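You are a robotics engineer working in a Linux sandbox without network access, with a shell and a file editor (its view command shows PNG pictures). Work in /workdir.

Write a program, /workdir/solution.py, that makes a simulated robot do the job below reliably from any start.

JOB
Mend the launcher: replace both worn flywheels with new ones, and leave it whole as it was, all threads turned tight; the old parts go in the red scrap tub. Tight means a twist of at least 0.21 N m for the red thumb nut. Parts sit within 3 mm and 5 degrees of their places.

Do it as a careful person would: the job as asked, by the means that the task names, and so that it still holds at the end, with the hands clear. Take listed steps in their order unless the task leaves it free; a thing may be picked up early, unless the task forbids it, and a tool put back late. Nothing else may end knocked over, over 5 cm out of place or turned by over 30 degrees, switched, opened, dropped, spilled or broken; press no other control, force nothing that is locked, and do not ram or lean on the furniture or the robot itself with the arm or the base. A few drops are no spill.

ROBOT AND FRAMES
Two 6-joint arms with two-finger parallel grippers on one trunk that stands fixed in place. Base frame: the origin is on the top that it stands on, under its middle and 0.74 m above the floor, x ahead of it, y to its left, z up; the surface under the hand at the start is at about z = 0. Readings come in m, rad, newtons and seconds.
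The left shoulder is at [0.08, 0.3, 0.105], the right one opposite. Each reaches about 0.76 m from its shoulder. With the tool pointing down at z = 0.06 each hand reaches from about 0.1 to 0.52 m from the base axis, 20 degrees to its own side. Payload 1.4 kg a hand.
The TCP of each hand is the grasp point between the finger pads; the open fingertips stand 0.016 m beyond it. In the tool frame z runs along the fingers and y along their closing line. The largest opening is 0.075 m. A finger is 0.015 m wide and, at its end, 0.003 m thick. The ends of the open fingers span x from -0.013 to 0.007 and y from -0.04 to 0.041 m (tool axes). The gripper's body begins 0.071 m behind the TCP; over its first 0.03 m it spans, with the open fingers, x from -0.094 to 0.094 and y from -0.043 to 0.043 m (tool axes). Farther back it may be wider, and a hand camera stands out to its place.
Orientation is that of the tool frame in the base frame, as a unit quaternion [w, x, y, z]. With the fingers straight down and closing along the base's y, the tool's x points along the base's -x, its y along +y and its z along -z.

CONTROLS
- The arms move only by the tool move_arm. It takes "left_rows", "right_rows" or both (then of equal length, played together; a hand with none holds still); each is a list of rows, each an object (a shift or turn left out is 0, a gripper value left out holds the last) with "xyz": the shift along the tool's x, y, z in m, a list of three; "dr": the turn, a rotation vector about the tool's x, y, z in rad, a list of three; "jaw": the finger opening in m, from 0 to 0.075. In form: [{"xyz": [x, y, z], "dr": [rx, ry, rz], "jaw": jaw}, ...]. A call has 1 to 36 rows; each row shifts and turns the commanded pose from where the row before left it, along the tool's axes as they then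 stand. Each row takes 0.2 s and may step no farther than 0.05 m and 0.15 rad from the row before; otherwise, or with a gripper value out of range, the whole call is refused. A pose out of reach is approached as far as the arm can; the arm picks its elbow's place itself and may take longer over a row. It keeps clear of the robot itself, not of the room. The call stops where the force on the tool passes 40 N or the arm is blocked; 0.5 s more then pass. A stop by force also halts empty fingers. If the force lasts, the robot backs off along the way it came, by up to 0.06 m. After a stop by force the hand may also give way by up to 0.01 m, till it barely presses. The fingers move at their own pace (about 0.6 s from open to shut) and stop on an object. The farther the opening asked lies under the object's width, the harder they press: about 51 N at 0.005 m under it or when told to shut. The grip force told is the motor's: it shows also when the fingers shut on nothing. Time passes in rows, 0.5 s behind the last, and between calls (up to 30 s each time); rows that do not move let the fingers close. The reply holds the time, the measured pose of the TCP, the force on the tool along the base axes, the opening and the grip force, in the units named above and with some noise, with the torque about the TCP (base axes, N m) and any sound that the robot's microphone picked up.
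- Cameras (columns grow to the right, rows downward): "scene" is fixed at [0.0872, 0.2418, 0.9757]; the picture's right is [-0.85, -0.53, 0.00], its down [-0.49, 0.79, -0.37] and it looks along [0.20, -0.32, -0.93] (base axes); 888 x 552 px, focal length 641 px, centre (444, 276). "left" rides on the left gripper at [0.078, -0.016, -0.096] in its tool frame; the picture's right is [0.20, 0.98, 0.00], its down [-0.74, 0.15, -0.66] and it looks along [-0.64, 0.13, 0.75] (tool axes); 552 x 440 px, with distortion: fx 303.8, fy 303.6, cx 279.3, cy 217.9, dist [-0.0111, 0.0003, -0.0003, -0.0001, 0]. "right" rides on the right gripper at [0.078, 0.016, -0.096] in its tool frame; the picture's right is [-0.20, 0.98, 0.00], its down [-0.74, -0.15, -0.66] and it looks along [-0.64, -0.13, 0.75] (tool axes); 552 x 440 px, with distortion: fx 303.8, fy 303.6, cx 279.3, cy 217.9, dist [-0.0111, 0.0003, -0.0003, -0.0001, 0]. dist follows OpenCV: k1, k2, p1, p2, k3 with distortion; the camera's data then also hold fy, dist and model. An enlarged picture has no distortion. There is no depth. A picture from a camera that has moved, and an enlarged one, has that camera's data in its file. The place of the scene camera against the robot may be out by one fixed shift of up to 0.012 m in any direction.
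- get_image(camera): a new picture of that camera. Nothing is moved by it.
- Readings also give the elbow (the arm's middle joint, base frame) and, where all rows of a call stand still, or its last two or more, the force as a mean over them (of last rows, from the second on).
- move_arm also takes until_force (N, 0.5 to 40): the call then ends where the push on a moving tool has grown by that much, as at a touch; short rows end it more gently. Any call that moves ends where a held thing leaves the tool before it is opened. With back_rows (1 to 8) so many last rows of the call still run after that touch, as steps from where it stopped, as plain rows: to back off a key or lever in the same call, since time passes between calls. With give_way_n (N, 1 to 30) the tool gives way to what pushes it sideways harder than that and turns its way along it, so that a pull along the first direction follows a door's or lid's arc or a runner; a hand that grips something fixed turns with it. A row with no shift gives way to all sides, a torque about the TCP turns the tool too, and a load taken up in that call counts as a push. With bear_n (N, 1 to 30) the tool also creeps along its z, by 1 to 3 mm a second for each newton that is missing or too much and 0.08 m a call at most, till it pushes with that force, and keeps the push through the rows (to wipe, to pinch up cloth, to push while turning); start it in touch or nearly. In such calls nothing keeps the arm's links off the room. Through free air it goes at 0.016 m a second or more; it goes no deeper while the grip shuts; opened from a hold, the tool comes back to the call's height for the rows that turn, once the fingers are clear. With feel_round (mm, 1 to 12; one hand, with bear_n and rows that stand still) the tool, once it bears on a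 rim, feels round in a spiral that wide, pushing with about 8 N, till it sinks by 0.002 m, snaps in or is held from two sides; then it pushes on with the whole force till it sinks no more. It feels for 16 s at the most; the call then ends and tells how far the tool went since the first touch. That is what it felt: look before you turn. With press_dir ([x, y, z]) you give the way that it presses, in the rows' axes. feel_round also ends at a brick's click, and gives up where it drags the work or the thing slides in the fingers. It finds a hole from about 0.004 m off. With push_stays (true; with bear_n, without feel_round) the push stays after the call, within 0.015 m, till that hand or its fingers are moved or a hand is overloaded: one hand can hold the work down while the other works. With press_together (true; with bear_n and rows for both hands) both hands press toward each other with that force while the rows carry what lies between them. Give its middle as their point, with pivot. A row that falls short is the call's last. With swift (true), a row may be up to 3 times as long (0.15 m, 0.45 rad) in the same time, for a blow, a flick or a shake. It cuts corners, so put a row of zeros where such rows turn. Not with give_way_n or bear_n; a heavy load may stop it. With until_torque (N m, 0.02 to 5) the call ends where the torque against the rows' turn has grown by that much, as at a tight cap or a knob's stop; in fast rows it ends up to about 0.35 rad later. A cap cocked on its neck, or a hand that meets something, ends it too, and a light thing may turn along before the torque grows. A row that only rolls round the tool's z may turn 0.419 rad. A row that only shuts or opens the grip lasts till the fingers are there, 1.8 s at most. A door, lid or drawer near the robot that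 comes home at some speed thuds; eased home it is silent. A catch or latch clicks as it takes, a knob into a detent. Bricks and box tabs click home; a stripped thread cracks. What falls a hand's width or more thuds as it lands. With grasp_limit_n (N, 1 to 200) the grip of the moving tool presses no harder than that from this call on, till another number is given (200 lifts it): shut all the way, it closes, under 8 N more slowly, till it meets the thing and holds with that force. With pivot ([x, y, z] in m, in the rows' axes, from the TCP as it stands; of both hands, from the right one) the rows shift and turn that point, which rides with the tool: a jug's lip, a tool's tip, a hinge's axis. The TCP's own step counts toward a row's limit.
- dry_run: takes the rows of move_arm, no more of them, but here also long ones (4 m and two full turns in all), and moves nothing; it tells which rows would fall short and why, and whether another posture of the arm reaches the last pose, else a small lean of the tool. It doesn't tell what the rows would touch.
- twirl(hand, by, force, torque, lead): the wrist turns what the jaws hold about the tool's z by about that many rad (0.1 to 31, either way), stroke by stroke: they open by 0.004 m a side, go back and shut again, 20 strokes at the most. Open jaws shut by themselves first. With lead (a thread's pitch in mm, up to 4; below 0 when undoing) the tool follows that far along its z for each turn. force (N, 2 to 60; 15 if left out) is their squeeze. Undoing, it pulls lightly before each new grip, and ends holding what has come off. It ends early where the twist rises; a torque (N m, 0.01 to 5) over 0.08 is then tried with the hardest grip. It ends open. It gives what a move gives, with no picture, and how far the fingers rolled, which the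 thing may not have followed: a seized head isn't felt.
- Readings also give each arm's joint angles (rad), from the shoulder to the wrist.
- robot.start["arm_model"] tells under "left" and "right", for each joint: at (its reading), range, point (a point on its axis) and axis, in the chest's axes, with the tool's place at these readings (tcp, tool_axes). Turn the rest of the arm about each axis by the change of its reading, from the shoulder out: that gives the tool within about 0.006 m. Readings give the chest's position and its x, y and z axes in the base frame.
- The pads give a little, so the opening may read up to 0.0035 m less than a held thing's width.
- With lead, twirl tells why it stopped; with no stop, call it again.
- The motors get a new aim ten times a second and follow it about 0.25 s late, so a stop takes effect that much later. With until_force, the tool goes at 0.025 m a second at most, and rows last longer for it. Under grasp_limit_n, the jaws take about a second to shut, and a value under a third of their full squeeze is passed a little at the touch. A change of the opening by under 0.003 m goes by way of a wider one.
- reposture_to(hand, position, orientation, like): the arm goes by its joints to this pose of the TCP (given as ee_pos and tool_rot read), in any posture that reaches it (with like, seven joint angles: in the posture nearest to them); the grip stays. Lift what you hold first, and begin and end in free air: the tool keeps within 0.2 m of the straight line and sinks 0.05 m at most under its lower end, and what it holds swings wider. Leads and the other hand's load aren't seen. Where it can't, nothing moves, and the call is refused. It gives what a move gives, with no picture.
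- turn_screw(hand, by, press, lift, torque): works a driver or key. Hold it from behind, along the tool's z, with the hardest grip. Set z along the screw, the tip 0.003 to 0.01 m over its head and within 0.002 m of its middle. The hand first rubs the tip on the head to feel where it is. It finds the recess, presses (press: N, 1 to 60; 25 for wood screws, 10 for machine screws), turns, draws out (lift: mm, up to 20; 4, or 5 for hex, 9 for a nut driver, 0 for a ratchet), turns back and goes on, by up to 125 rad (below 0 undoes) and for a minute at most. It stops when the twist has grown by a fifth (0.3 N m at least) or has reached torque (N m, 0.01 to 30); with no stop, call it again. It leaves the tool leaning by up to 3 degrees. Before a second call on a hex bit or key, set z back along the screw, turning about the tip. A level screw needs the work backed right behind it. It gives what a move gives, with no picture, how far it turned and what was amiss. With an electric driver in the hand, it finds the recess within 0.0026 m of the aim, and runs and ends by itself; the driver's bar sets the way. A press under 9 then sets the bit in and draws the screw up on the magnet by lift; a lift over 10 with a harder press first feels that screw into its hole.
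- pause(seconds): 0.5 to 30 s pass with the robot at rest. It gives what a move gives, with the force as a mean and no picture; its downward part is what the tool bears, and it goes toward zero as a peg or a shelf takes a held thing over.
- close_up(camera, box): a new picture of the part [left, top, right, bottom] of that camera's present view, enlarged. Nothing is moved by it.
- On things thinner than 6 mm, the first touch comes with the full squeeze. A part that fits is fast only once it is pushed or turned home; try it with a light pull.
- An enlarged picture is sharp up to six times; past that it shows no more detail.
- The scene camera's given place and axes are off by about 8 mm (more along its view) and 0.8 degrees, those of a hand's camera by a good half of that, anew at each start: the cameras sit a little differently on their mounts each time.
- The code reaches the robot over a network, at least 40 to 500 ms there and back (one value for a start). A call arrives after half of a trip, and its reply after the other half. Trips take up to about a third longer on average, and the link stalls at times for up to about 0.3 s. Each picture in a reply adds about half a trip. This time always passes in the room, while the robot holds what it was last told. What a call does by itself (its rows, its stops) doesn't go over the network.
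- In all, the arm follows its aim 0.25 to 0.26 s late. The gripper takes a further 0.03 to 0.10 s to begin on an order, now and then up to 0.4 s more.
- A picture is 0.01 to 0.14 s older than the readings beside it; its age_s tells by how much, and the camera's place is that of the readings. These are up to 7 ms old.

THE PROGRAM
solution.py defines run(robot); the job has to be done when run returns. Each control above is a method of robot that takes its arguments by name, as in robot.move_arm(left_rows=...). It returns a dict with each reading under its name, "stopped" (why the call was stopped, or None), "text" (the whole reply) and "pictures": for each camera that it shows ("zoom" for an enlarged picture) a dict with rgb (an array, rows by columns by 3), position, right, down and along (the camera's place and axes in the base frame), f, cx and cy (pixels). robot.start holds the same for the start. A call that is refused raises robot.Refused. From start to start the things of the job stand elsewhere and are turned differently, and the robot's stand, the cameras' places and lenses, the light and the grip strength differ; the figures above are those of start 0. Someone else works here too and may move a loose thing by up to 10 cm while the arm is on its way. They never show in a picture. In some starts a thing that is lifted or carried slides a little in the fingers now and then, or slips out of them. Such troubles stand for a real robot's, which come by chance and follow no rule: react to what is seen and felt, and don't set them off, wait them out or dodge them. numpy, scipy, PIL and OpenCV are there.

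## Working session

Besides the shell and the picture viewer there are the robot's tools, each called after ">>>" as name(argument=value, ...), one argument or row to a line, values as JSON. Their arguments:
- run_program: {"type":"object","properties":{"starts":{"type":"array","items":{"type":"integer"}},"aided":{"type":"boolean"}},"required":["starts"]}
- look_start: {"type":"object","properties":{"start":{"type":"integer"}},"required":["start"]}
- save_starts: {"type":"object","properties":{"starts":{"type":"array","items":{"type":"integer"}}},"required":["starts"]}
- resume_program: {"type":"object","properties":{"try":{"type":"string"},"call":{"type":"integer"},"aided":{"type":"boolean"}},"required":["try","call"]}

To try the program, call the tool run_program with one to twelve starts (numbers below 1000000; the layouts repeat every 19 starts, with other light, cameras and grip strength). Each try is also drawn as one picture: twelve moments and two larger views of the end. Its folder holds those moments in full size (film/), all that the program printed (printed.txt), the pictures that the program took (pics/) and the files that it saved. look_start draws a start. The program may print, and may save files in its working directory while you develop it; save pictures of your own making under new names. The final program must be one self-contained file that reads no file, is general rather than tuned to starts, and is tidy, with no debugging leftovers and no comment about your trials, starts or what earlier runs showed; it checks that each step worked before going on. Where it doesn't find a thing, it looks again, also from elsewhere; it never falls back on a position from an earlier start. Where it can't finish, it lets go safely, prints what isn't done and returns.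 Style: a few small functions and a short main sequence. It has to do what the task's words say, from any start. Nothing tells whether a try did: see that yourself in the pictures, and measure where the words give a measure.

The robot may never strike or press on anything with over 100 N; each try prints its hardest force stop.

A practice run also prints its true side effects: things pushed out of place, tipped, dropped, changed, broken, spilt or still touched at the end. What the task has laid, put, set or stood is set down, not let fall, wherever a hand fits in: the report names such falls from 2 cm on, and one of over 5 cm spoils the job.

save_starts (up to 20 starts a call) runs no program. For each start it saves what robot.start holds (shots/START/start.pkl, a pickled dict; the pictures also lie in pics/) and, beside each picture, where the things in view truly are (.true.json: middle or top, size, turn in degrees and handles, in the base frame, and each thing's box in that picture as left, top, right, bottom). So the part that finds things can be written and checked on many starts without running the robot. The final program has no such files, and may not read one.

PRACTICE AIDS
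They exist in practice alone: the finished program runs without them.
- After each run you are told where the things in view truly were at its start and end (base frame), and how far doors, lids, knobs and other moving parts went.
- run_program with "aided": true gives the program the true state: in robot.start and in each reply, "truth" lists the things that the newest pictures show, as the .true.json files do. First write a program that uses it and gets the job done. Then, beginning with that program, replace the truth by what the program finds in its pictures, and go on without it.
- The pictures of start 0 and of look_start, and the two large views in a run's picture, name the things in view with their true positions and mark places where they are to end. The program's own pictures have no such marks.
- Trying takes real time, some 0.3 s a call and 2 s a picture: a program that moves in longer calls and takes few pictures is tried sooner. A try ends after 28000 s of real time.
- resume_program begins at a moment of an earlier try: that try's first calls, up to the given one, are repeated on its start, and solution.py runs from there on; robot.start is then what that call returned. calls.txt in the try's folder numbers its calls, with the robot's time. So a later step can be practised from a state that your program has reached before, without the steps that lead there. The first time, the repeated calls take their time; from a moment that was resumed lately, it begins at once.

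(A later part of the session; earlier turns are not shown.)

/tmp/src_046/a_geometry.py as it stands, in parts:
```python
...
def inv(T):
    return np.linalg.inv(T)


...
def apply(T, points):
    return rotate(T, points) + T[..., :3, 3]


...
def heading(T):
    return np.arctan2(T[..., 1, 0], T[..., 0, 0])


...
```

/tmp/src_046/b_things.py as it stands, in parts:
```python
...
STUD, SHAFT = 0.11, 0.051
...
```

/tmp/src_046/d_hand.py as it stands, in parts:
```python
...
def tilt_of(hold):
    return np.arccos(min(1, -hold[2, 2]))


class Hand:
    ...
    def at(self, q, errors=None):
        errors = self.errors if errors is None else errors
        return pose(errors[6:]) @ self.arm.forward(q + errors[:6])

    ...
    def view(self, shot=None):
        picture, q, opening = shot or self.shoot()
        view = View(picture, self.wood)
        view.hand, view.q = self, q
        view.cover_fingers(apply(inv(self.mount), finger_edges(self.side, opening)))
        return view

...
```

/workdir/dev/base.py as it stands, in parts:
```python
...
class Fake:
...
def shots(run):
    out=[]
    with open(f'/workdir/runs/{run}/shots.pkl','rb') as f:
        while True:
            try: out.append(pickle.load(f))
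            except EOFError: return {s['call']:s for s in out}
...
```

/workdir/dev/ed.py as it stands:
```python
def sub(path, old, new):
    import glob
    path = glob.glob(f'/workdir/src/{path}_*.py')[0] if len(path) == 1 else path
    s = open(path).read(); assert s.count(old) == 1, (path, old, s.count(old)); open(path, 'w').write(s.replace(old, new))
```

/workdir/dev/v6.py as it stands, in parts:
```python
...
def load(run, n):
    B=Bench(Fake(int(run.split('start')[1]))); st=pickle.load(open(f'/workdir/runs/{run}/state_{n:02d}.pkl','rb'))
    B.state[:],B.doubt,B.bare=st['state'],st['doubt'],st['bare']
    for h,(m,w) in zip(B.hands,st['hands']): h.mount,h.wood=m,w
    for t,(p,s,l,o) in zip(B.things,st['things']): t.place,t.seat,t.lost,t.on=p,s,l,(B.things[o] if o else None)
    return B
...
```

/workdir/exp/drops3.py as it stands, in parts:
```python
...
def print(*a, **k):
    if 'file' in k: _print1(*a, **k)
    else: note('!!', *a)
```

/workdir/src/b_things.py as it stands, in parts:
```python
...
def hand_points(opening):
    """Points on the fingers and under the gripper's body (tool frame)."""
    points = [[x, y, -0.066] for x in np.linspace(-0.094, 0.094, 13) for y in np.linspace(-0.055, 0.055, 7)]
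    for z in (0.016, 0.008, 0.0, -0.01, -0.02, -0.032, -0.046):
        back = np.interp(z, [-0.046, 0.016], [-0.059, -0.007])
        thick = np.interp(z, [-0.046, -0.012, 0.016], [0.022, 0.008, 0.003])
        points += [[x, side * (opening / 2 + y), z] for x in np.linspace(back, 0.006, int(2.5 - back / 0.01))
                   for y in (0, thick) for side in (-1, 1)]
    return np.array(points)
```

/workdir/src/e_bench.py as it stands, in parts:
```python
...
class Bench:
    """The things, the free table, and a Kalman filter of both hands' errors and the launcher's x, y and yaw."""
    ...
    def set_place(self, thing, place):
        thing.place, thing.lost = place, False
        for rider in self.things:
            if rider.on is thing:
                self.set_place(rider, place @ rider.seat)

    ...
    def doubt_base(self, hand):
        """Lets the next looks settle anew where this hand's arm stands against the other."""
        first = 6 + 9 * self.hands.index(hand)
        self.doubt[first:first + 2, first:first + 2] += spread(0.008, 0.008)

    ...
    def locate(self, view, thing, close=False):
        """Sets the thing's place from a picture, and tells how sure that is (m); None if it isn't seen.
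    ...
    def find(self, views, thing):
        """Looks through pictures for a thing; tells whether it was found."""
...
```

View /tmp/a.png

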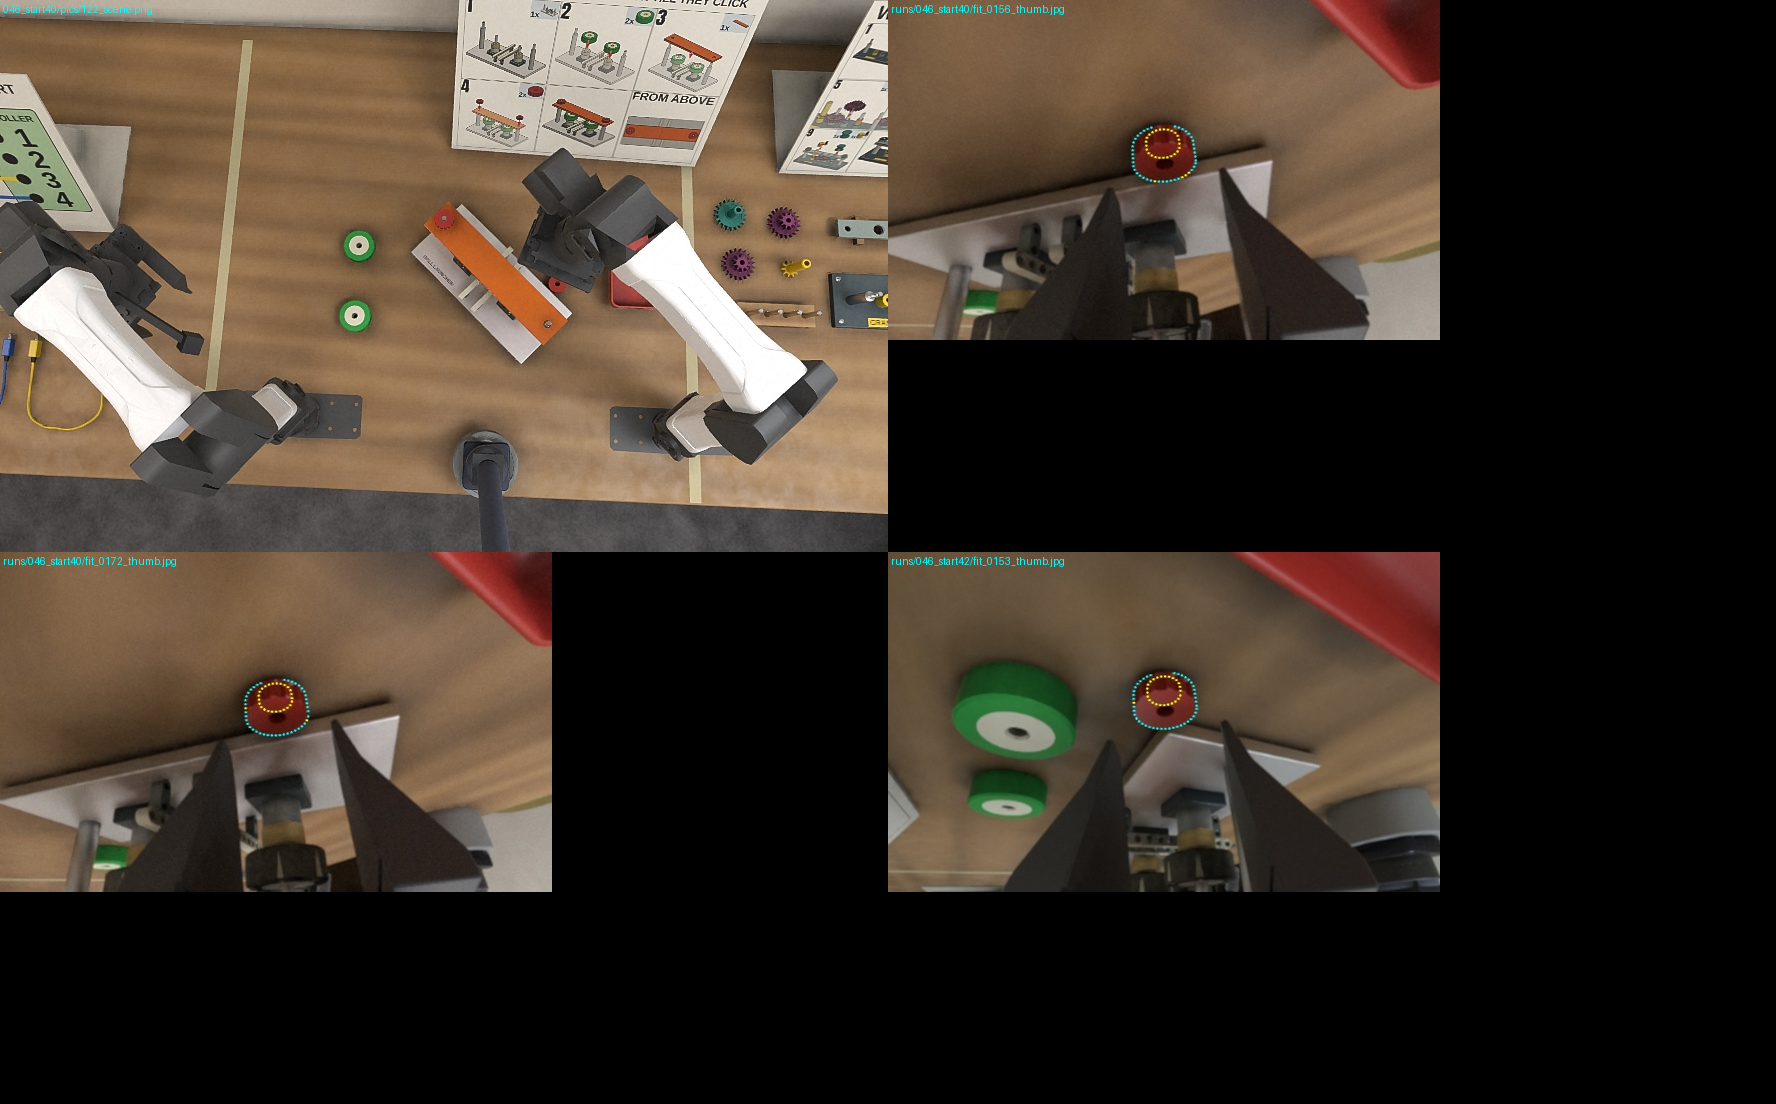

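```bash
cd /workdir; grep 'locate launcher' runs/046_start40/notes.txt | tail -5 | cut -c1-150; grep 'locate launcher' runs/046_start42/notes.txt | awk -F'[][ ]' '$2<170' | tail -4 | cut -c1-150
cat > dev/y1.py <<'E'
exec(open('/workdir/dev/v6.py').read().split("if __name__")[0])
for run,cs in (('046_start40',(144,147,156,172)),('046_start42',(150,153,163,166))):
    B=load(run,1);S=shots(run)
    for c in cs:
        s=S[c];H=B.hands[s['side']=='right'];H.errors[:]=s['errors'];v=H.view(s['shot']);T=H.at(v.q)
        tr={t['name']:(np.array(t.get('centre',t.get('top')))*1000,t['yaw']) for t in s['truth']}
        print(run,c,'tool',T[:3,3]*1000,'heading',np.degrees(heading(T)).round(),'tilt',tilt_of(T).round(2),tr)
        st=B.state.copy(),B.doubt.copy(),B.launcher.place.copy()
        print('  was',B.launcher.place[:3,3]*1000,np.degrees(heading(B.launcher.place)).round(1), B.locate(v,B.launcher,True), B.launcher.place[:3,3]*1000,np.degrees(heading(B.launcher.place)).round(1))
        B.state[:],B.doubt=st[:2];B.set_place(B.launcher,st[2])
E
python3 dev/y1.py
```

```text
[48 92]     locate launcher l48 172/186,173/187,170/186 sd=0.7 at [275.58   4.12   0.  ] yaw 47.2 lean [-0.2  0.2] d=[ 0.03 -1.05 -0.03] e=[-0.7  -1.2
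[52 105]     locate launcher r52 259/273,259/273,261/274 sd=0.5 at [276.05   5.33   1.28] yaw 47.2 lean [ 0.3 -0. ] d=[0.61 0.54 1.63] e=[ 0.15  0.06 
[54 108]     locate launcher r54 302/310,302/310,301/309 sd=0.4 at [276.32   5.25   0.92] yaw 46.9 lean [0.2 0.2] d=[0.94 0.41 1.21] e=[-0.24 -0.66 -0
[56 111]     locate launcher r56 274/294,274/294,274/294 sd=0.4 at [275.59   5.68   0.43] yaw 46.9 lean [0.1 0.3] d=[-0.02  1.06  0.54] e=[-0.37  0.17
[60 132]     locate launcher r60 312/321,312/321,312/321 sd=0.4 at [274.54   6.41   0.5 ] yaw 47.2 lean [0.1 0.2] d=[-1.18  1.98  0.54] e=[-0.66  1.22
[52 110]     locate launcher r52 252/260,252/260,252/260 sd=0.5 at [229.25  74.91   0.94] yaw 92.2 lean [ 0.2 -0. ] d=[-0.83  2.38  1.16] e=[-1.82  0.
[54 113]     locate launcher r54 272/281,272/281,271/281 sd=0.4 at [229.68  74.76   0.73] yaw 91.8 lean [0.2 0.2] d=[-0.02  1.43  0.9 ] e=[-0.66  0.04
[56 116]     locate launcher r56 230/255,143/283,231/255 sd=0.7 at [230.73  74.41   0.05] yaw 92.0 lean [ 0.1 -0.1] d=[1.08 1.03 0.02] e=[-0.55  0.45 
[60 138]     locate launcher r60 269/281,270/281,267/281 sd=0.4 at [229.33  74.98   0.49] yaw 92.0 lean [0.2 0.1] d=[-0.87  1.6   0.55] e=[-0.49  1.08
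046_start40 144 tool [ 283.723 -107.004   70.842] heading -47.0 tilt 0.4 {'launcher base': (array([288.,  -2.,  62.]), -134.0), 'wheel guard': (array([288.,  -2., 104.]), -134.0), 'new flywheel': (array([341., 220.,  10.]), -100.0), 'red thumb nut': (array([ 290., -112.,    7.]), -59.0), 'worn flywheel': (array([253., -39.,  69.]), -134.0), 'scrap tub': (array([ 332., -245.,   18.]), -90.0), 'launcher leaflet': (array([ 610., -141.,  133.]), -92.0), 'double gear': (array([ 337., -415.,   10.]), -73.0), 'steel axle': (array([ 252., -480.,   35.]), -90.0), 'drum gear': (array([ 422., -405.,   18.]), -79.0), 'axle block': (array([ 252., -465.,   11.]), -90.0)}
  was [275.589   5.684   0.429] 46.9 0.0005660773154467721 [274.165   6.969  -0.926] 47.1
046_start40 147 tool [ 279.382 -106.818   43.631] heading -46.0 tilt 0.4 {'launcher base': (array([288.,  -2.,  62.]), -134.0), 'wheel guard': (array([288.,  -2., 104.]), -134.0), 'new flywheel': (array([341., 220.,  10.]), -100.0), 'red thumb nut': (array([ 290., -112.,    7.]), -59.0), 'worn flywheel': (array([253., -39.,  69.]), -134.0), 'scrap tub': (array([ 332., -245.,   18.]), -90.0), 'double gear': (array([ 337., -415.,   10.]), -73.0), 'steel axle': (array([ 252., -480.,   35.]), -90.0), 'launcher leaflet': (array([ 610., -141.,  133.]), -92.0), 'drum gear': (array([ 422., -405.,   18.]), -79.0), 'axle block': (array([ 252., -465.,   11.]), -90.0)}
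  was [275.589   5.684   0.429] 46.9 0.0007291609440215926 [275.066   5.875  -0.427] 47.4
046_start40 156 tool [ 280.054 -106.648   38.504] heading -46.0 tilt 0.4 {'launcher base': (array([288.,  -2.,  62.]), -134.0), 'wheel guard': (array([288.,  -2., 104.]), -134.0), 'new flywheel': (array([341., 220.,  10.]), -100.0), 'red thumb nut': (array([ 290., -112.,    7.]), -59.0), 'worn flywheel': (array([253., -39.,  69.]), -134.0), 'scrap tub': (array([ 332., -245.,   18.]), -90.0), 'double gear': (array([ 337., -415.,   10.]), -73.0), 'steel axle': (array([ 252., -480.,   35.]), -90.0), 'launcher leaflet': (array([ 610., -141.,  133.]), -92.0), 'drum gear': (array([ 422., -405.,   18.]), -79.0), 'axle block': (array([ 252., -465.,   11.]), -90.0)}
  was [275.589   5.684   0.429] 46.9 0.0007270211616593641 [275.89    4.947  -0.651] 47.1
046_start40 172 tool [ 288.893 -105.444   37.816] heading -47.0 tilt 0.39 {'launcher base': (array([288.,  -2.,  62.]), -134.0), 'wheel guard': (array([288.,  -2., 104.]), -134.0), 'new flywheel': (array([341., 220.,  10.]), -100.0), 'red thumb nut': (array([ 298., -110.,    7.]), -67.0), 'worn flywheel': (array([253., -39.,  69.]), -134.0), 'scrap tub': (array([ 332., -245.,   18.]), -90.0), 'launcher leaflet': (array([ 610., -141.,  133.]), -92.0), 'double gear': (array([ 337., -415.,   10.]), -73.0), 'steel axle': (array([ 252., -480.,   35.]), -90.0), 'drum gear': (array([ 422., -405.,   18.]), -79.0), 'axle block': (array([ 252., -465.,   11.]), -90.0)}
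  was [275.589   5.684   0.429] 46.9 0.0007066402255685538 [275.958   4.888  -0.68 ] 47.0
046_start42 150 tool [313.661 -74.972  71.772] heading -51.0 tilt 0.4 {'launcher base': (array([227.,  75.,  62.]), -87.0), 'wheel guard': (array([227.,  75., 104.]), -87.0), 'new flywheel': (array([361.,  72.,  10.]), -40.0), 'red thumb nut': (array([305., -70.,   7.]), 96.0), 'worn flywheel': (array([230.,  24.,  69.]), -87.0), 'red scrap tub': (array([ 282., -195.,    4.]), -90.0), 'scrap tub': (array([ 282., -195.,   18.]), -90.0), 'launcher leaflet': (array([536., -48., 133.]), -87.0), 'steel axle': (array([ 202., -430.,   35.]), -90.0), 'axle block': (array([ 202., -415.,   11.]), -90.0), 'double gear': (array([ 362., -445.,   10.]), -56.0)}
  was [230.727  74.41    0.054] 92.0 0.0008072572830112047 [229.491  73.904  -1.344] 92.3
046_start42 153 tool [308.799 -73.922  42.195] heading -51.0 tilt 0.4 {'launcher base': (array([227.,  75.,  62.]), -87.0), 'wheel guard': (array([227.,  75., 104.]), -87.0), 'new flywheel': (array([361.,  72.,  10.]), -40.0), 'red thumb nut': (array([305., -70.,   7.]), 96.0), 'worn flywheel': (array([230.,  24.,  69.]), -87.0), 'red scrap tub': (array([ 282., -195.,    4.]), -90.0), 'scrap tub': (array([ 282., -195.,   18.]), -90.0), 'launcher leaflet': (array([536., -48., 133.]), -87.0), 'steel axle': (array([ 202., -430.,   35.]), -90.0), 'axle block': (array([ 202., -415.,   11.]), -90.0), 'double gear': (array([ 362., -445.,   10.]), -56.0)}
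  was [230.727  74.41    0.054] 92.0 0.0011327169573474008 [229.708  72.808   0.096] 92.2
046_start42 163 tool [308.991 -71.067  69.361] heading -39.0 tilt 0.39 {'launcher base': (array([227.,  75.,  62.]), -87.0), 'wheel guard': (array([227.,  75., 104.]), -87.0), 'new flywheel': (array([361.,  72.,  10.]), -40.0), 'red thumb nut': (array([305., -70.,   7.]), 96.0), 'worn flywheel': (array([230.,  24.,  69.]), -87.0), 'red scrap tub': (array([ 282., -195.,    4.]), -90.0), 'scrap tub': (array([ 282., -195.,   18.]), -90.0), 'launcher leaflet': (array([536., -48., 133.]), -87.0), 'steel axle': (array([ 202., -430.,   35.]), -90.0), 'axle block': (array([ 202., -415.,   11.]), -90.0), 'crank pinion': (array([ 282., -450.,   28.]), -90.0)}
  was [230.727  74.41    0.054] 92.0 0.0008507210156842899 [229.428  74.096  -1.274] 92.3
046_start42 166 tool [309.523 -71.515  41.689] heading -39.0 tilt 0.39 {'launcher base': (array([227.,  75.,  62.]), -87.0), 'wheel guard': (array([227.,  75., 104.]), -87.0), 'new flywheel': (array([361.,  72.,  10.]), -40.0), 'red thumb nut': (array([305., -70.,   7.]), 96.0), 'worn flywheel': (array([230.,  24.,  69.]), -87.0), 'red scrap tub': (array([ 282., -195.,    4.]), -90.0), 'scrap tub': (array([ 282., -195.,   18.]), -90.0), 'launcher leaflet': (array([536., -48., 133.]), -87.0), 'steel axle': (array([ 202., -430.,   35.]), -90.0), 'axle block': (array([ 202., -415.,   11.]), -90.0), 'double gear': (array([ 362., -445.,   10.]), -56.0)}
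  was [230.727  74.41    0.054] 92.0 0.0012243242479468175 [229.821  73.147  -0.403] 92.1
```

```bash
cd /workdir; awk '/^\[232 /,/^\[240 /' runs/046_start40/notes.txt | cut -c1-170; awk '/^\[281 /,/^\[288 /' runs/046_start40/notes.txt | cut -c1-170;  awk '/^\[200 /,/^\[207 /' runs/046_start50/notes.txt | cut -c1-170; awk '/^\[248 /,/^\[266 /' runs/046_start50/notes.txt | cut -c1-170; cat dev/p1.py; ls runs/046_start50/pics | grep scene
```

```text
[232 472]       r 11 at [ 184.8 -456.6  190.7] miss [-0.4 -0.1 -0.7] [ 0.1  0.  -0.9] f [-0.5  1.6 -1.9] m 0.01 w 74.5 g 0.0
[232 472]   survey done 
[232 472] !! FIND thumb nut True posture 0 {0: None, 1: None, 2: None} [286. -99.  -4.] 0 0 None
[232 472]   draw_out
[232 472] !! DRAG thumb nut right tilt 0.3 [ 18. -30.   0.]
[233 502]       r 1 at [ 184.7 -457.2  191.2] miss [0. 0. 0.] [0. 0. 0.] f [-0.2 -0.1 -0.1] m 0.01 w 74.5 g 0.1
[234 506]       r 15 at [ 291.7 -103.5   77.4] miss [-1.9  1.8 -1.8] [-0.1  0.7  0.1] f [1.2 0.5 1.8] m 0.02 w 74.5 g 0.0
[235 506]     locate thumb nut r235 37/39,33/39 sd=1.1 at [283.94 -99.1   -3.76] yaw 0.1 lean [0. 0.] d=[-1.92 -0.   -0.17]
[236 508]       r 1 at [ 291.3 -103.9   76. ] miss [0. 0. 0.] [0. 0. 0.] f [-0.9  0.2  0.2] m 0.01 w 0.0 g 38.6
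[237 510]       r 5 at [ 290.6 -101.6   39.3] miss [-2.7 -0.  -1.9] [0.  0.3 0.2] f [-0.6 -0.2  0.9] m 0.03 w 0.0 g 38.4
[238 511]       r 5 at [ 289.  -100.7   38.3] miss [-1.1 -1.  -0.9] [-0.1  0.2 -0.1] f [-0.2  0.2 -0.2] m 0.02 w 0.0 g 38.4
[239 516]       r 23 at [ 304.8 -137.7   14.7] miss [ 5.9 -3.4 -2.3] [-0.6 -1.   0.1] f [-3.5  0.3 -0.1] m -0.05 w 0.0 g 38.7
[240 518]       r 3 at [ 304.  -136.    62.2] miss [ 0.8 -1.6  3.2] [ 0.1 -0.4 -0.3] f [ 2.7  0.4 -1. ] m 0.05 w 0.0 g 38.5
[281 577]       r 11 at [ 185.  -457.8  190.1] miss [-0.5  1.2 -0.1] [-0.   0.1 -0.4] f [ 0.   1.3 -1.5] m 0.06 w 74.9 g 0.1
[281 577]   survey done 
[281 577] !! FIND thumb nut True posture 0 {0: None, 1: None, 2: None} [287. -97.  -3.] 0 0 None
[281 577]   draw_out
[281 577] !! DRAG thumb nut right tilt 0.3 [ 18. -30.   0.]
[282 608]       r 1 at [ 184.9 -458.1  190.6] miss [0. 0. 0.] [0. 0. 0.] f [-0.3  0.7 -0.4] m 0.03 w 74.9 g 0.0
[283 612]       r 15 at [ 292.2 -100.9   79.3] miss [-1.9  0.7 -3.3] [0.2 0.5 0.2] f [ 0.6 -0.8  1.1] m 0.06 w 74.9 g 0.0
[284 612]     locate thumb nut r284 34/38,29/39 sd=1.4 at [284.03 -96.84  -3.39] yaw -0.1 lean [0. 0.] d=[-2.52  0.38 -0.15]
[285 613]       r 1 at [ 291.8 -100.6   78.3] miss [0. 0. 0.] [0. 0. 0.] f [ 0.1 -0.4 -0.6] m 0.01 w 0.0 g 36.7
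[286 615]       r 5 at [288.3 -98.7  39.2] miss [-0.6 -1.1 -1.4] [ 0.   0.3 -0.3] f [ 2.  -0.3  0.8] m 0.0 w 0.0 g 37.5
[287 620]       r 23 at [ 306.4 -137.1   14.8] miss [ 4.1 -2.  -2. ] [-0.6 -0.8  0.1] f [-2.   0.3  0. ] m -0.01 w 0.0 g 36.5
[288 621]       r 3 at [ 305.1 -137.4   62.1] miss [1.3 0.3 3.7] [ 0.1 -0.5 -0. ] f [-4.2 -0.6 -1.1] m -0.07 w 0.0 g 36.5
[200 535]       r 11 at [ 183.5 -456.8  188.9] miss [0.7 0.2 1.1] [-0.  -0.1 -0.6] f [-0.3  0.8 -0.5] m 0.0 w 75.1 g 0.2
[200 535]   survey done <bridg 402 -800 6 y-90 t0>
[200 535] !! FIND thumb nut True posture 0 {0: None, 1: None, 2: None} [162. -20.  -2.] 0 0 None
[200 535]   draw_out
[200 535] !! DRAG thumb nut left tilt 0.7 [-25.  43.   0.]
[201 566]       l 1 at [185.5 456.9 189.5] miss [0. 0. 0.] [0. 0. 0.] f [ 0.7  0.6 -0.5] m -0.06 w 75.1 g 0.1
[202 572]       l 24 at [156.9 -10.7  77.8] miss [-0.9 -0.9 -3.9] [ 0.2 -0.1 -0.2] f [ 0.6 -1.6  2.9] m 0.02 w 75.1 g 0.1
[203 572]     locate thumb nut l203 47/53,47/53 sd=2.2 at [159.89 -22.9    2.22] yaw -0.1 lean [0. 0.] d=[-1.96 -2.77  4.46]
[204 574]       l 1 at [156.1 -10.2  75.6] miss [0. 0. 0.] [0. 0. 0.] f [-0.2  0.3  0. ] m -0.03 w 0.0 g 44.5
[205 576]       l 5 at [153.  -15.2  41.2] miss [ 1.   0.7 -0.9] [-0.  -0.1  0. ] f [ 0.7 -0.6  2.7] m -0.04 w 0.0 g 44.3
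[206 582]       l 23 at [122.5  35.8  17.4] miss [-1.   6.1 -2. ] [ 1.2  0.2 -0. ] f [ 1.6  1.2 -0.1] m -0.03 w 0.0 g 44.8
[207 583]       l 3 at [122.6  36.8  65.5] miss [-0.  -1.   2.9] [-0.4 -0.   0.2] f [ 1.4  2.1 -2.6] m -0.04 w 0.0 g 44.7
[248 659]       r 11 at [ 183.8 -456.8  190.9] miss [ 0.4  0.2 -0.9] [ 0.3  0.1 -0.3] f [0.9 0.4 0.8] m 0.04 w 75.1 g 0.0
[248 659]   survey done 
[248 659] !! FIND thumb nut True posture 0 {0: None, 1: None, 2: None} [158. -16.   3.] 0 0 None
[248 659]   plan thumb nut at [158.26 -16.2    2.5 ] left tilt 0.7 relay False
[248 659]   pick
[249 690]       l 1 at [184.5 457.1 189.3] miss [0. 0. 0.] [0. 0. 0.] f [0.  0.7 0.5] m -0.01 w 74.8 g 0.1
[250 696]       l 24 at [156.7 -10.8  74.6] miss [-2.  -0.1 -3.4] [ 0.2  0.2 -0.3] f [0.2 0.  1.8] m 0.02 w 74.8 g 0.0
[251 696]     locate thumb nut l251 51/56,51/56 sd=1.8 at [154.25 -19.7    2.22] yaw -0.2 lean [0. 0.] d=[-4.01 -3.5  -0.29]
[252 699]       l 1 at [156.9 -10.3  73.8] miss [0. 0. 0.] [0. 0. 0.] f [-0.1 -0.5  0.8] m 0.01 w 47.8 g 0.0
[253 701]       l 5 at [151.2 -14.4  43.7] miss [-0.5  0.  -0.8] [ 0.  -0.1 -0.2] f [-0.5  0.2  0.2] m 0.04 w 47.8 g 0.1
[254 701]     locate thumb nut l254 50/53,51/53 sd=2.1 at [153.35 -20.24   1.67] yaw -0.4 lean [0. 0.] d=[-0.91 -0.54 -0.55]
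[255 703]       l 5 at [153.  -16.9  35.7] miss [ -2.3   2.6 -14.9] [ 1.7  1.8 -0.8] f [-8.   7.6 10.5] m 0.36 w 47.8 g 0.1
[255 703] !! Trying again: the left hand does not get to its place.
[255 703]   make_safe
[256 705]       l 2 at [148.6 -19.5  36. ] miss [ 4.4  2.6 -0.2] [ 0.5 -0.1  0.9] f [-8.2  7.   8.8] m 0.39 w 59.7 g 0.1
[257 707]       l 3 at [149.4 -12.8  55.3] miss [ 3.6 -4.1 20.4] [-2.5 -1.4  0.8] f [-0.2 -0.1 -1.4] m 0.03 w 74.8 g 0.3
[257 707]   make_safe done <steel 252 -520 35 y-90 t0> <steel 252 -550 35 y-90 t0> <steel 252 -580 35 y-90 t0> <steel 252 -610 35 y-90 t0> <worn  343 -103 69 y-31 t0>
[257 707]   plan thumb nut at [153.35 -20.24   1.67] left tilt 0.7 relay False
[257 707]   pick
[258 711]       l 1 at [149.4 -13.   55.6] miss [0. 0. 0.] [0. 0. 0.] f [-0.8 -0.5 -1.4] m 0.07 w 74.8 g 0.1
[259 714]       l 8 at [149.6 -14.2  62.7] miss [ 0.2 -0.6  7.6] [-1.4 -1.2  0.6] f [-0.9  0.5  3.5] m 0.04 w 74.8 g 0.1
[260 714]     locate thumb nut l260 52/54,52/53 sd=2.0 at [154.55 -19.67   1.92] yaw -0.6 lean [0. 0.] d=[1.2  0.57 0.26]
[261 716]       l 1 at [149.3 -14.5  60.9] miss [0. 0. 0.] [0. 0. 0.] f [-0.2  0.1  0.8] m -0.01 w 47.8 g 0.0
[262 718]       l 5 at [149.4 -13.6  40.5] miss [ 1.6 -0.7  2.1] [-0.5 -0.8  0.4] f [0.1 0.7 0.5] m -0.02 w 47.8 g 0.0
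[263 718]     locate thumb nut l263 51/52,51/52 sd=2.2 at [153.27 -20.19   1.84] yaw -0.4 lean [0. 0.] d=[-1.28 -0.52 -0.09]
[264 720]       l 5 at [153.7 -17.4  35.8] miss [ -2.7   3.1 -15.2] [ 1.7  2.3 -0.8] f [-8.2  9.5 12.5] m 0.4 w 47.6 g 0.0
[264 720] !! Trying again: the left hand does not get to its place.
[264 720]   make_safe
[265 722]       l 2 at [149.7 -20.5  35.7] miss [4.  3.1 0.1] [ 0.8 -0.4  0.9] f [-9.3  9.  11.3] m 0.5 w 59.2 g 0.1
[266 723]       l 3 at [150.3 -13.   52.7] miss [ 3.3 -4.4 23.1] [-2.2 -2.7  1. ] f [-0.1 -0.7 -2. ] m -0.03 w 74.5 g 0.0
exec(open('/workdir/dev/base.py').read())
LAY={0:((0.213,0.09,-98),(0.403,-0.105),(0.414,0.004),(0.332,-0.245)),1:((0.406,0.108,-98),(0.276,0.355),(0.379,0.312),(0.332,-0.145)),2:((0.288,-0.002,-133),(0.223,0.22),(0.341,0.22),(0.332,-0.245)),
3:((0.382,-0.302,-82),(0.196,-0.118),(0.424,-0.047),(0.332,-0.545)),4:((0.226,0.075,-87),(0.364,-0.034),(0.361,0.072),(0.282,-0.195)),5:((0.227,0.077,-89),(0.395,-0.013),(0.368,0.216),(0.332,-0.145)),
6:((0.291,0.057,-99),(0.382,0.289),(0.427,0.113),(0.332,-0.145)),7:((0.235,-0.004,-104),(0.386,-0.027),(0.31,0.218),(0.332,-0.245)),8:((0.226,0.064,-80),(0.396,0.155),(0.259,0.369),(0.332,-0.145)),
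9:((0.262,0.085,-58),(0.425,0.238),(0.437,0.358),(0.332,-0.145)),10:((0.227,-0.011,-108),(0.414,-0.063),(0.203,0.217),(0.332,-0.245)),11:((0.373,0.072,-73),(0.283,0.308),(0.449,0.279),(0.332,-0.145)),
12:((0.3,-0.076,-31),(0.158,0.156),(0.401,0.118),(0.332,-0.345)),13:((0.337,0.088,-65),(0.262,0.382),(0.319,0.297),(0.332,-0.145)),14:((0.276,0.068,-68),(0.44,0.016),(0.3,0.3),(0.332,-0.245)),
15:((0.268,0.047,-75),(0.276,0.253),(0.431,0.193),(0.332,-0.245)),16:((0.247,0.086,-72),(0.412,0.009),(0.249,0.29),(0.332,-0.145)),17:((0.383,0.064,-94),(0.452,0.342),(0.243,0.06),(0.332,-0.145)),18:((0.263,0.056,-124),(0.045,0.152),(0.18,0.312),(0.282,-0.195))}
def mk(s):
    B=Bench(Fake(s));L,a,b,t=LAY[s]
    B.set_place(B.launcher,pose([L[0],L[1],0],np.radians(L[2])*UP));B.set_place(B.tub,pose([*t,0]))
    for w,p in zip(B.new,sorted([a,b],key=lambda p:-p[1])): B.set_place(w,pose([*p,0]))
    B.bare[:]=(CELLS[...,0]>0)&(CELLS[...,0]<0.51);return B
if __name__=='__main__':
  for s in map(int,sys.argv[1:]):
    B=mk(s);out=[];t0=time.time()
    for th,goal in [(t,table_spots) for t in B.nuts+[B.guard]]+[(t,tub_spots) for t in B.worn]+[(t,seat_spots) for t in B.new+[B.guard]+B.nuts]:
        txt=th.name[0]
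        for k in range(3):
            try: H,hold,stops=plan(B,th,goal and goal(B,th))
            except Trouble as e: txt+=' FAIL';break
            hs=B.heights(th);c0=costs(hs,H,th.kind,hold,th.place[None]).min()
            sp=stops if stops is not None else (goal or table_spots)(B,th)
            c=costs(hs,H,th.kind,hold,sp).min(1)+2*apart(sp,th.place)
            txt+=f"{H.side[0].upper()}{tilt_of(hold)*10:.0f}({c0-2*tilt_of(hold):.1f},{c.min()-2*tilt_of(hold):.1f})"
            th.on=B.launcher if (goal is seat_spots and stops is None) else None;B.set_place(th,sp[c.argmin()])
            if stops is None:break
        out.append(txt)
    print(s,*out,round(time.time()-t0))
000_scene.json
000_scene.png
193_scene.json
193_scene.png
```

```bash
cd /workdir; cat > dev/y2.py <<'E'
exec(open('/workdir/dev/v6.py').read().split("if __name__")[0])
for run,n,c,tcp in (('046_start40',1,147,(277.7,-105,31.5)),('046_start40',1,172,(286.9,-103.5,25.5)),('046_start42',1,153,(305.3,-75.3,28.9)),('046_start42',1,166,(308.2,-72.6,21.2)),('046_start50',2,254,(153,-16.9,35.7))):
    B=load(run,n);S=shots(run);s=S[c];H=B.hands[s['side']=='right'];H.errors[:]=s['errors'];v=H.view(s['shot'])
    r=B.locate(v,B.launcher,True);T=H.at(v.q);T[:3,3]=np.array(tcp)/1000
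    g=np.array([[x,y,0.108] for x in np.arange(-0.128,0.1281,0.002) for y in np.arange(-0.026,0.0261,0.002)]+[[x,0,0.124] for x in (-STUD,STUD)])
    p=apply(inv(T)@B.launcher.place,g);k=abs(p[:,1])<0.05
    d=(-p[:,0]-0.009-0.977*(0.016-p[:,2]))/1.4
    print(run,c,r,np.degrees(heading(T)).round(),tilt_of(T).round(2),B.launcher.place[:3,3]*1000,'studs',p[-2:].round(3).tolist())
    for lo,hi in ((-0.06,-0.045),(-0.045,-0.024),(-0.024,0.024),(0.024,0.045),(0.045,0.06)):
        k=(p[:,1]>lo)&(p[:,1]<hi)
        if k.any(): i=np.flatnonzero(k)[d[k].argmin()];print('    ',p[i]*1000,round(d[i]*1000,1))
E
python3 dev/y2.py
```

```text
046_start40 147 0.0007291609440215926 -46.0 0.4 [275.066   5.875  -0.427] studs [[-0.105, 0.034, -0.056], [-0.116, -0.186, -0.05]]
     [-78.784 -45.351 -49.235] 4.3
     [-77.763 -25.386 -49.812] 3.2
     [-75.312  22.532 -51.198] 0.5
     [-74.189  44.494 -51.833] -0.8
     [-73.883  50.483 -52.006] -1.1
046_start40 172 0.0007066402255685538 -47.0 0.39 [275.958   4.888  -0.68 ] studs [[-0.11, 0.044, -0.06], [-0.125, -0.176, -0.054]]
     [-86.058 -45.958 -53.002] 6.9
     [-84.64  -24.013 -53.634] 5.4
     [-81.548  23.868 -55.015] 2.3
     [-80.26   43.818 -55.59 ] 0.9
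     [-79.229  59.778 -56.051] -0.1
046_start42 153 0.0011327169573474008 -51.0 0.4 [229.708  72.808   0.096] studs [[-0.106, 0.031, -0.059], [-0.268, -0.101, 0.01]]
     [-152.82   -45.148  -21.025] 76.9
     [-127.809  -24.754  -31.724] 51.6
     [-71.9    20.834 -55.641] -5.1
     [-74.119  24.035 -54.727] -2.8
     [-89.649  46.437 -48.33 ] 12.7
046_start42 166 0.0012243242479468175 -39.0 0.39 [229.821  73.147  -0.403] studs [[-0.113, 0.019, -0.064], [-0.248, -0.146, -0.008]]
     [-128.245  -45.75   -40.405] 45.8
     [-111.131  -24.754  -47.496] 28.6
     [-78.126  15.738 -61.172] -4.5
     [-87.832  25.    -57.173] 5.2
     [-110.018   46.172  -48.031] 27.5
046_start50 254 0.0012396449941173638 124.0 0.7 [296.828 -82.521   1.227] studs [[-0.237, 0.129, 0.082], [-0.084, 0.037, -0.046]]
     [-63.491  22.504 -42.475] -1.9
     [-55.8    44.326 -48.853] -11.8
     [-52.596  53.418 -51.51 ] -16.0
```

View /workdir/runs/046_start50/film/07_607s.png

```text
The path /workdir/runs/046_start50/film/07_607s.png does not exist. Please provide a valid path.
```

```bash
cd /workdir; (time python3 dev/p1.py $(seq 0 18)) > /tmp/p_old.txt 2>&1 &
sleep 3; cat > /tmp/e.py <<'E'
exec(open('/workdir/dev/ed.py').read())
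sub('b', '''-0.032, -0.046):
        back = np.interp(z, [-0.046, 0.016], [-0.059, -0.007])
''', '''-0.032, -0.044, -0.055):
        back = np.interp(z, [-0.066, 0.016], [-0.094, -0.008])
''')
E
python3 /tmp/e.py; (time python3 dev/p1.py $(seq 0 18)) > /tmp/p_new.txt 2>&1; wait; diff <(sed 's/ [0-9]*$//' /tmp/p_old.txt) <(sed 's/ [0-9]*$//' /tmp/p_new.txt)
```

```text
2c2
< 1 tL2(1.6,0.2) tL4(1.7,0.2) gL2(0.5,0.4) wL1(0.1,3.1) wL4(0.0,2.6) nL0(0.0,0.8) nL1(0.0,0.8) gL2(0.0,0.9) tL2(0.0,1.8) tL4(0.0,1.9)
---
> 1 tL2(1.6,0.2) tL4(1.7,0.2) gL2(0.5,0.3) wL1(0.1,3.2) wL4(0.0,2.7) nL0(0.0,0.8) nL1(0.0,0.8) gL2(0.0,0.8) tL2(0.0,1.8) tL4(0.0,1.9)
5,7c5,7
< 4 tL1(1.7,0.2) tR2(1.2,0.3) gL1(0.1,0.4) wR3(0.0,2.2) wR0(0.4,2.7) nL0(0.0,0.3) nL0(0.0,0.3) gL1(0.0,0.6) tL1(0.0,1.9) tR2(0.0,1.5)
< 5 tL1(1.7,0.2) tR2(1.2,0.2) gL1(0.1,0.5) wL1(0.0,3.0) wR1(0.1,2.0) nL0(0.0,0.4) nL0(0.0,0.4) gL1(0.0,0.7) tL1(0.0,1.9) tR2(0.0,1.5)
< 6 tL1(1.2,0.2) tR2(1.2,0.2) gL1(0.5,0.3) wL1(0.0,3.0) wR1(0.1,1.9) nL0(0.0,0.4) nL0(0.0,0.5) gL1(0.0,0.8) tL1(0.0,1.5) tR2(0.0,1.5)
---
> 4 tL1(1.7,0.2) tR2(1.2,0.3) gL1(0.1,0.4) wR3(0.0,2.8) wR0(0.4,2.7) nL0(0.0,0.3) nL0(0.0,0.3) gL1(0.0,0.6) tL1(0.0,1.9) tR2(0.0,1.5)
> 5 tL1(1.7,0.2) tR2(1.2,0.2) gL1(0.1,0.5) wL1(0.0,3.1) wR0(0.4,2.6) nL0(0.0,0.4) nL0(0.0,0.4) gL1(0.0,0.7) tL1(0.0,1.9) tR2(0.0,1.4)
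> 6 tL1(1.2,0.2) tR2(1.2,0.2) gL1(0.5,0.3) wL1(0.0,3.0) wR1(0.1,2.5) nL0(0.0,0.4) nL0(0.0,0.5) gL1(0.0,0.8) tL1(0.0,1.5) tR2(0.0,1.5)
9,10c9,10
< 8 tL1(1.7,0.2) tR2(1.2,0.2) gL1(0.1,0.6) wL1(0.1,3.0) wR1(0.0,1.9) nL0(0.0,0.5) nL0(0.0,0.6) gL1(0.0,0.7) tL1(0.0,1.9) tR2(0.0,1.5)
< 9 tL2(1.4,0.2) tR3(1.4,0.2) gL1(0.1,0.3) wL1(0.2,3.0) wR1(0.8,1.9) nL0(0.0,0.6) nL1(0.0,0.5) gL1(0.0,0.4) tL2(0.0,1.7) tR3(0.0,1.6)
---
> 8 tL1(1.7,0.2) tR2(1.2,0.2) gL1(0.1,0.6) wL1(0.1,3.1) wR0(0.2,2.6) nL0(0.0,0.5) nL0(0.0,0.6) gL1(0.0,0.7) tL1(0.0,1.9) tR2(0.0,1.5)
> 9 tL1(1.9,0.2) tR3(1.5,0.3) gL1(0.1,0.3) wL1(0.2,3.1) wR1(0.2,2.6) nL0(0.0,0.6) nL1(0.0,0.5) gL1(0.0,0.4) tL1(0.0,2.1) tR3(0.0,1.8)
12,15c12,15
< 11 tL1(1.4,0.2) tR4(1.7,0.2) gL2(0.3,0.3) wL1(0.1,3.0) wR3(0.0,2.5) nL0(0.0,0.6) nL1(0.1,0.9) gL2(0.0,0.6) tL1(0.0,1.7) tR4(0.0,1.9)
< 12 tR1(1.6,0.2) tR2(1.6,0.2) gR0(0.7,0.3) wR0(0.0,2.8) wR0(0.1,2.7) nR0(0.0,0.5) nL4(0.0,0.5) gR0(0.1,0.9) tR1(0.0,1.8) tR2(0.0,1.8)
< 13 tL1(1.2,0.2) tR4(1.5,0.2) gL2(0.0,0.3) wL1(0.1,3.0) wR2(0.4,2.6) nL0(0.0,0.6) nL0(0.0,0.9) gL2(0.0,0.3) tL1(0.0,1.4) tR4(0.0,1.7)
< 14 tL1(1.4,0.2) tR2(1.7,0.2) gL1(0.2,0.4) wR3(0.0,2.9) wR0(0.5,2.8) nL0(0.0,0.4) nL0(0.5,0.5) gL1(0.0,0.6) tL1(0.0,1.6) tR2(0.0,1.9)
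---
> 11 tL1(1.4,0.2) tR4(1.7,0.2) gL2(0.3,0.3) wL1(0.1,3.1) wR3(0.0,2.5) nL0(0.0,0.6) nL1(0.1,0.9) gL2(0.0,0.6) tL1(0.0,1.6) tR4(0.0,1.9)
> 12 tR1(1.6,0.2) tR2(1.7,0.2) gR0(0.7,0.3) wR0(0.0,2.8) wR0(0.1,2.7) nR0(0.0,0.5) nL4(0.0,0.5) gR0(0.0,1.0) tR1(0.0,1.8) tR2(0.0,1.9)
> 13 tL1(1.2,0.2) tR4(1.5,0.2) gL2(0.0,0.3) wL1(0.1,3.1) wR3(0.0,2.6) nL0(0.0,0.6) nL0(0.0,0.9) gL2(0.0,0.3) tL1(0.0,1.4) tR4(0.0,1.7)
> 14 tL1(1.4,0.2) tR2(1.7,0.2) gL1(0.2,0.3) wR3(0.1,2.9) wR0(0.5,2.8) nL0(0.0,0.4) nL2(0.0,0.3) gL1(0.0,0.5) tL1(0.0,1.6) tR2(0.0,1.9)
17,19c17,19
< 16 tL1(1.9,0.2) tR2(1.5,0.2) gL1(0.1,0.4) wL1(0.1,3.1) wR1(0.3,1.9) nL0(0.0,0.3) nL0(0.0,0.4) gL1(0.0,0.5) tL1(0.0,2.1) tR2(0.0,1.7)
< 17 tL2(1.5,0.2) tR3(1.7,0.2) gL3(0.3,0.4) wL1(0.1,3.0) wR2(0.4,2.5) nL0(0.1,0.7) nL1(0.0,0.7) gL3(0.0,0.7) tL2(0.0,1.7) tR3(0.0,1.9)
< 18 tL1(1.5,0.2) tR1(1.4,0.2) gL0(0.6,0.3) wR3(0.0,2.8) wR1(0.0,1.9) nL1(0.6,0.5) nL1(1.0,0.5) gL0(0.0,0.9) tL1(0.0,1.7) tR1(0.0,1.6)
---
> 16 tL1(1.8,0.2) tR2(1.5,0.2) gL1(0.1,0.4) wL1(0.1,3.1) wR0(0.6,2.6) nL0(0.0,0.3) nL0(0.0,0.4) gL1(0.0,0.5) tL1(0.0,2.0) tR2(0.0,1.7)
> 17 tL2(1.5,0.2) tR3(1.7,0.3) gL3(0.3,0.4) wL1(0.1,3.1) wR2(0.4,2.5) nL0(0.2,0.7) nL1(0.0,0.7) gL3(0.0,0.7) tL2(0.0,1.7) tR3(0.0,1.9)
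> 18 tL1(1.5,0.2) tR1(1.4,0.2) gL0(0.6,0.3) wR3(0.0,2.8) wR1(0.0,2.6) nL1(0.6,0.5) nL1(1.0,0.5) gL0(0.0,0.9) tL1(0.0,1.7) tR1(0.0,1.6)
21,23c21,23
< real	2m45.548s
< user	2m40.743s
< sys	0m3.066s
---
> real	3m9.863s
> user	3m2.686s
> sys	0m4.383s
```

```bash
cd /workdir; cat > /tmp/e.py <<'E'
exec(open('/workdir/dev/ed.py').read())
sub('b', 'np.interp(z, [-0.066, 0.016], [-0.094, -0.008])', 'np.interp(z, [-0.066, -0.044, -0.02, 0.016], [-0.094, -0.071, -0.037, -0.007])')
E
python3 /tmp/e.py
cat > dev/y3.py <<'E'
exec(open('/workdir/dev/v6.py').read().split("if __name__")[0])
for run in sys.argv[2:]:
    B0=load(run,1);S=shots(run);n=int(run.split('start')[1]);calls=pickle.load(open(f'/workdir/runs/{run}/state_01.pkl','rb'))['calls']
    B=Bench(Fake(n))
    for h,h0 in zip(B.hands,B0.hands): h.mount,h.wood=h0.mount,h0.wood
    cs=[c for c in S if c<=calls]; mk=lambda c:B.hands[S[c]['side']=='right'].view(S[c]['shot'])
    views=[mk(c) for c in cs[:18]]
    B.find(views,B.launcher); out=[]
    def loc(c,v,**k):
        p=B.launcher.place[:3,3].copy(); r=B.locate(v,B.launcher,**k)
        if r: out.append(f"{v.hand.side[0]}{c}:{np.linalg.norm(B.launcher.place[:2,3]-p[:2])*1000:.0f}")
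    for c,v in zip(cs,views): loc(c,v)
    for i,c in enumerate(cs[18:]):
        v=mk(c)
        if i%3==0 and sys.argv[1]=='1': B.doubt_base(v.hand)
        loc(c,v)
    for c in [c for c in S if c>calls][:2]: loc(c,mk(c),close=True)
    print(run,*out,B.launcher.place[:3,3]*1000,B.state[6:9]*1000,B.state[15:18]*1000,flush=True)
E
python3 dev/y3.py 1 046_start20 046_start39 046_start57 & python3 dev/y3.py 1 032_start38 046_start40 046_start50; wait
```

```text
046_start20 l13:4 l15:3 l17:1 l19:2 l21:6 r33:2 r35:1 r37:1 r39:1 l44:3 l46:0 l48:0 r51:1 r53:0 r55:1 l59:2 r65:3 [405.827 102.791  -0.032] [-0.053 -0.263 -4.945] [-3.384  0.033 -0.208]
032_start38 l11:2 l13:3 l15:1 l17:0 l19:2 l21:0 r35:17 r37:0 r39:1 l44:1 l46:1 l48:1 r52:1 r54:1 r56:2 r60:1 r94:2 [215.219  90.495  -0.426] [-14.284  -2.994  -1.454] [13.76   2.335 -5.575]
046_start40 l17:5 l19:2 l21:3 r33:3 r35:1 r37:1 r39:2 r41:5 l44:2 l46:2 l48:1 r52:1 r54:0 r56:1 r60:1 [273.395   7.434   0.46 ] [ 2.019  4.87  -5.397] [-2.035 -3.061 -2.704]
046_start39 l11:12 l13:1 l15:1 l17:3 l19:1 l21:4 r33:5 r35:1 r37:2 r39:1 l44:3 l46:1 l48:1 r51:2 r53:1 r55:1 r59:1 r112:1 [407.317 102.267  -0.057] [-0.55   0.904 -3.982] [-2.04  -2.186  0.885]
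046_start50 l15:4 l17:1 l19:1 r31:2 r33:1 r35:0 r37:0 r39:3 r41:1 l45:1 l47:1 l49:1 r53:1 r55:0 r57:1 r61:2 r105:2 [302.607 -82.023  -2.338] [-0.6    1.226 -0.475] [-1.036  0.656 -5.149]
046_start57 l11:2 l13:2 l15:1 l17:1 l19:2 l21:0 r35:17 r37:0 r39:2 l44:1 l46:1 l48:0 r52:1 r54:1 r56:0 r60:1 r94:1 [215.857  91.032  -0.696] [-14.01   -2.755  -1.356] [14.062  0.972 -4.912]
```

```bash
cd /workdir; python3 dev/p1.py $(seq 0 9) > /tmp/p_new.txt 2>&1 & cd /workdir; python3 dev/p1.py $(seq 10 18) > /tmp/p_new2.txt; wait; cat /tmp/p_new2.txt >> /tmp/p_new.txt; diff <(head -19 /tmp/p_old.txt | sed 's/ [0-9]*$//; s/([^)]*)//g') <(sed 's/ [0-9]*$//; s/([^)]*)//g' /tmp/p_new.txt)
```

```text
8c8
< 7 tL1 tR1 gL2 wR0 wR0 nL0 nR0 gL2 tL1 tR1
---
> 7 tL1 tR1 gL2 wR1 wR0 nL0 nR0 gL2 tL1 tR1
11c11
< 10 tL1 tR1 gL2 wR0 wR0 nL0 nR0 gL2 tL1 tR1
---
> 10 tL1 tR1 gL2 wR1 wR0 nL0 nR0 gL2 tL1 tR1
14,15c14,15
< 13 tL1 tR4 gL2 wL1 wR2 nL0 nL0 gL2 tL1 tR4
< 14 tL1 tR2 gL1 wR3 wR0 nL0 nL0 gL1 tL1 tR2
---
> 13 tL1 tR4 gL2 wL1 wR3 nL0 nL0 gL2 tL1 tR4
> 14 tL1 tR2 gL1 wR3 wR0 nL0 nL2 gL1 tL1 tR2
```

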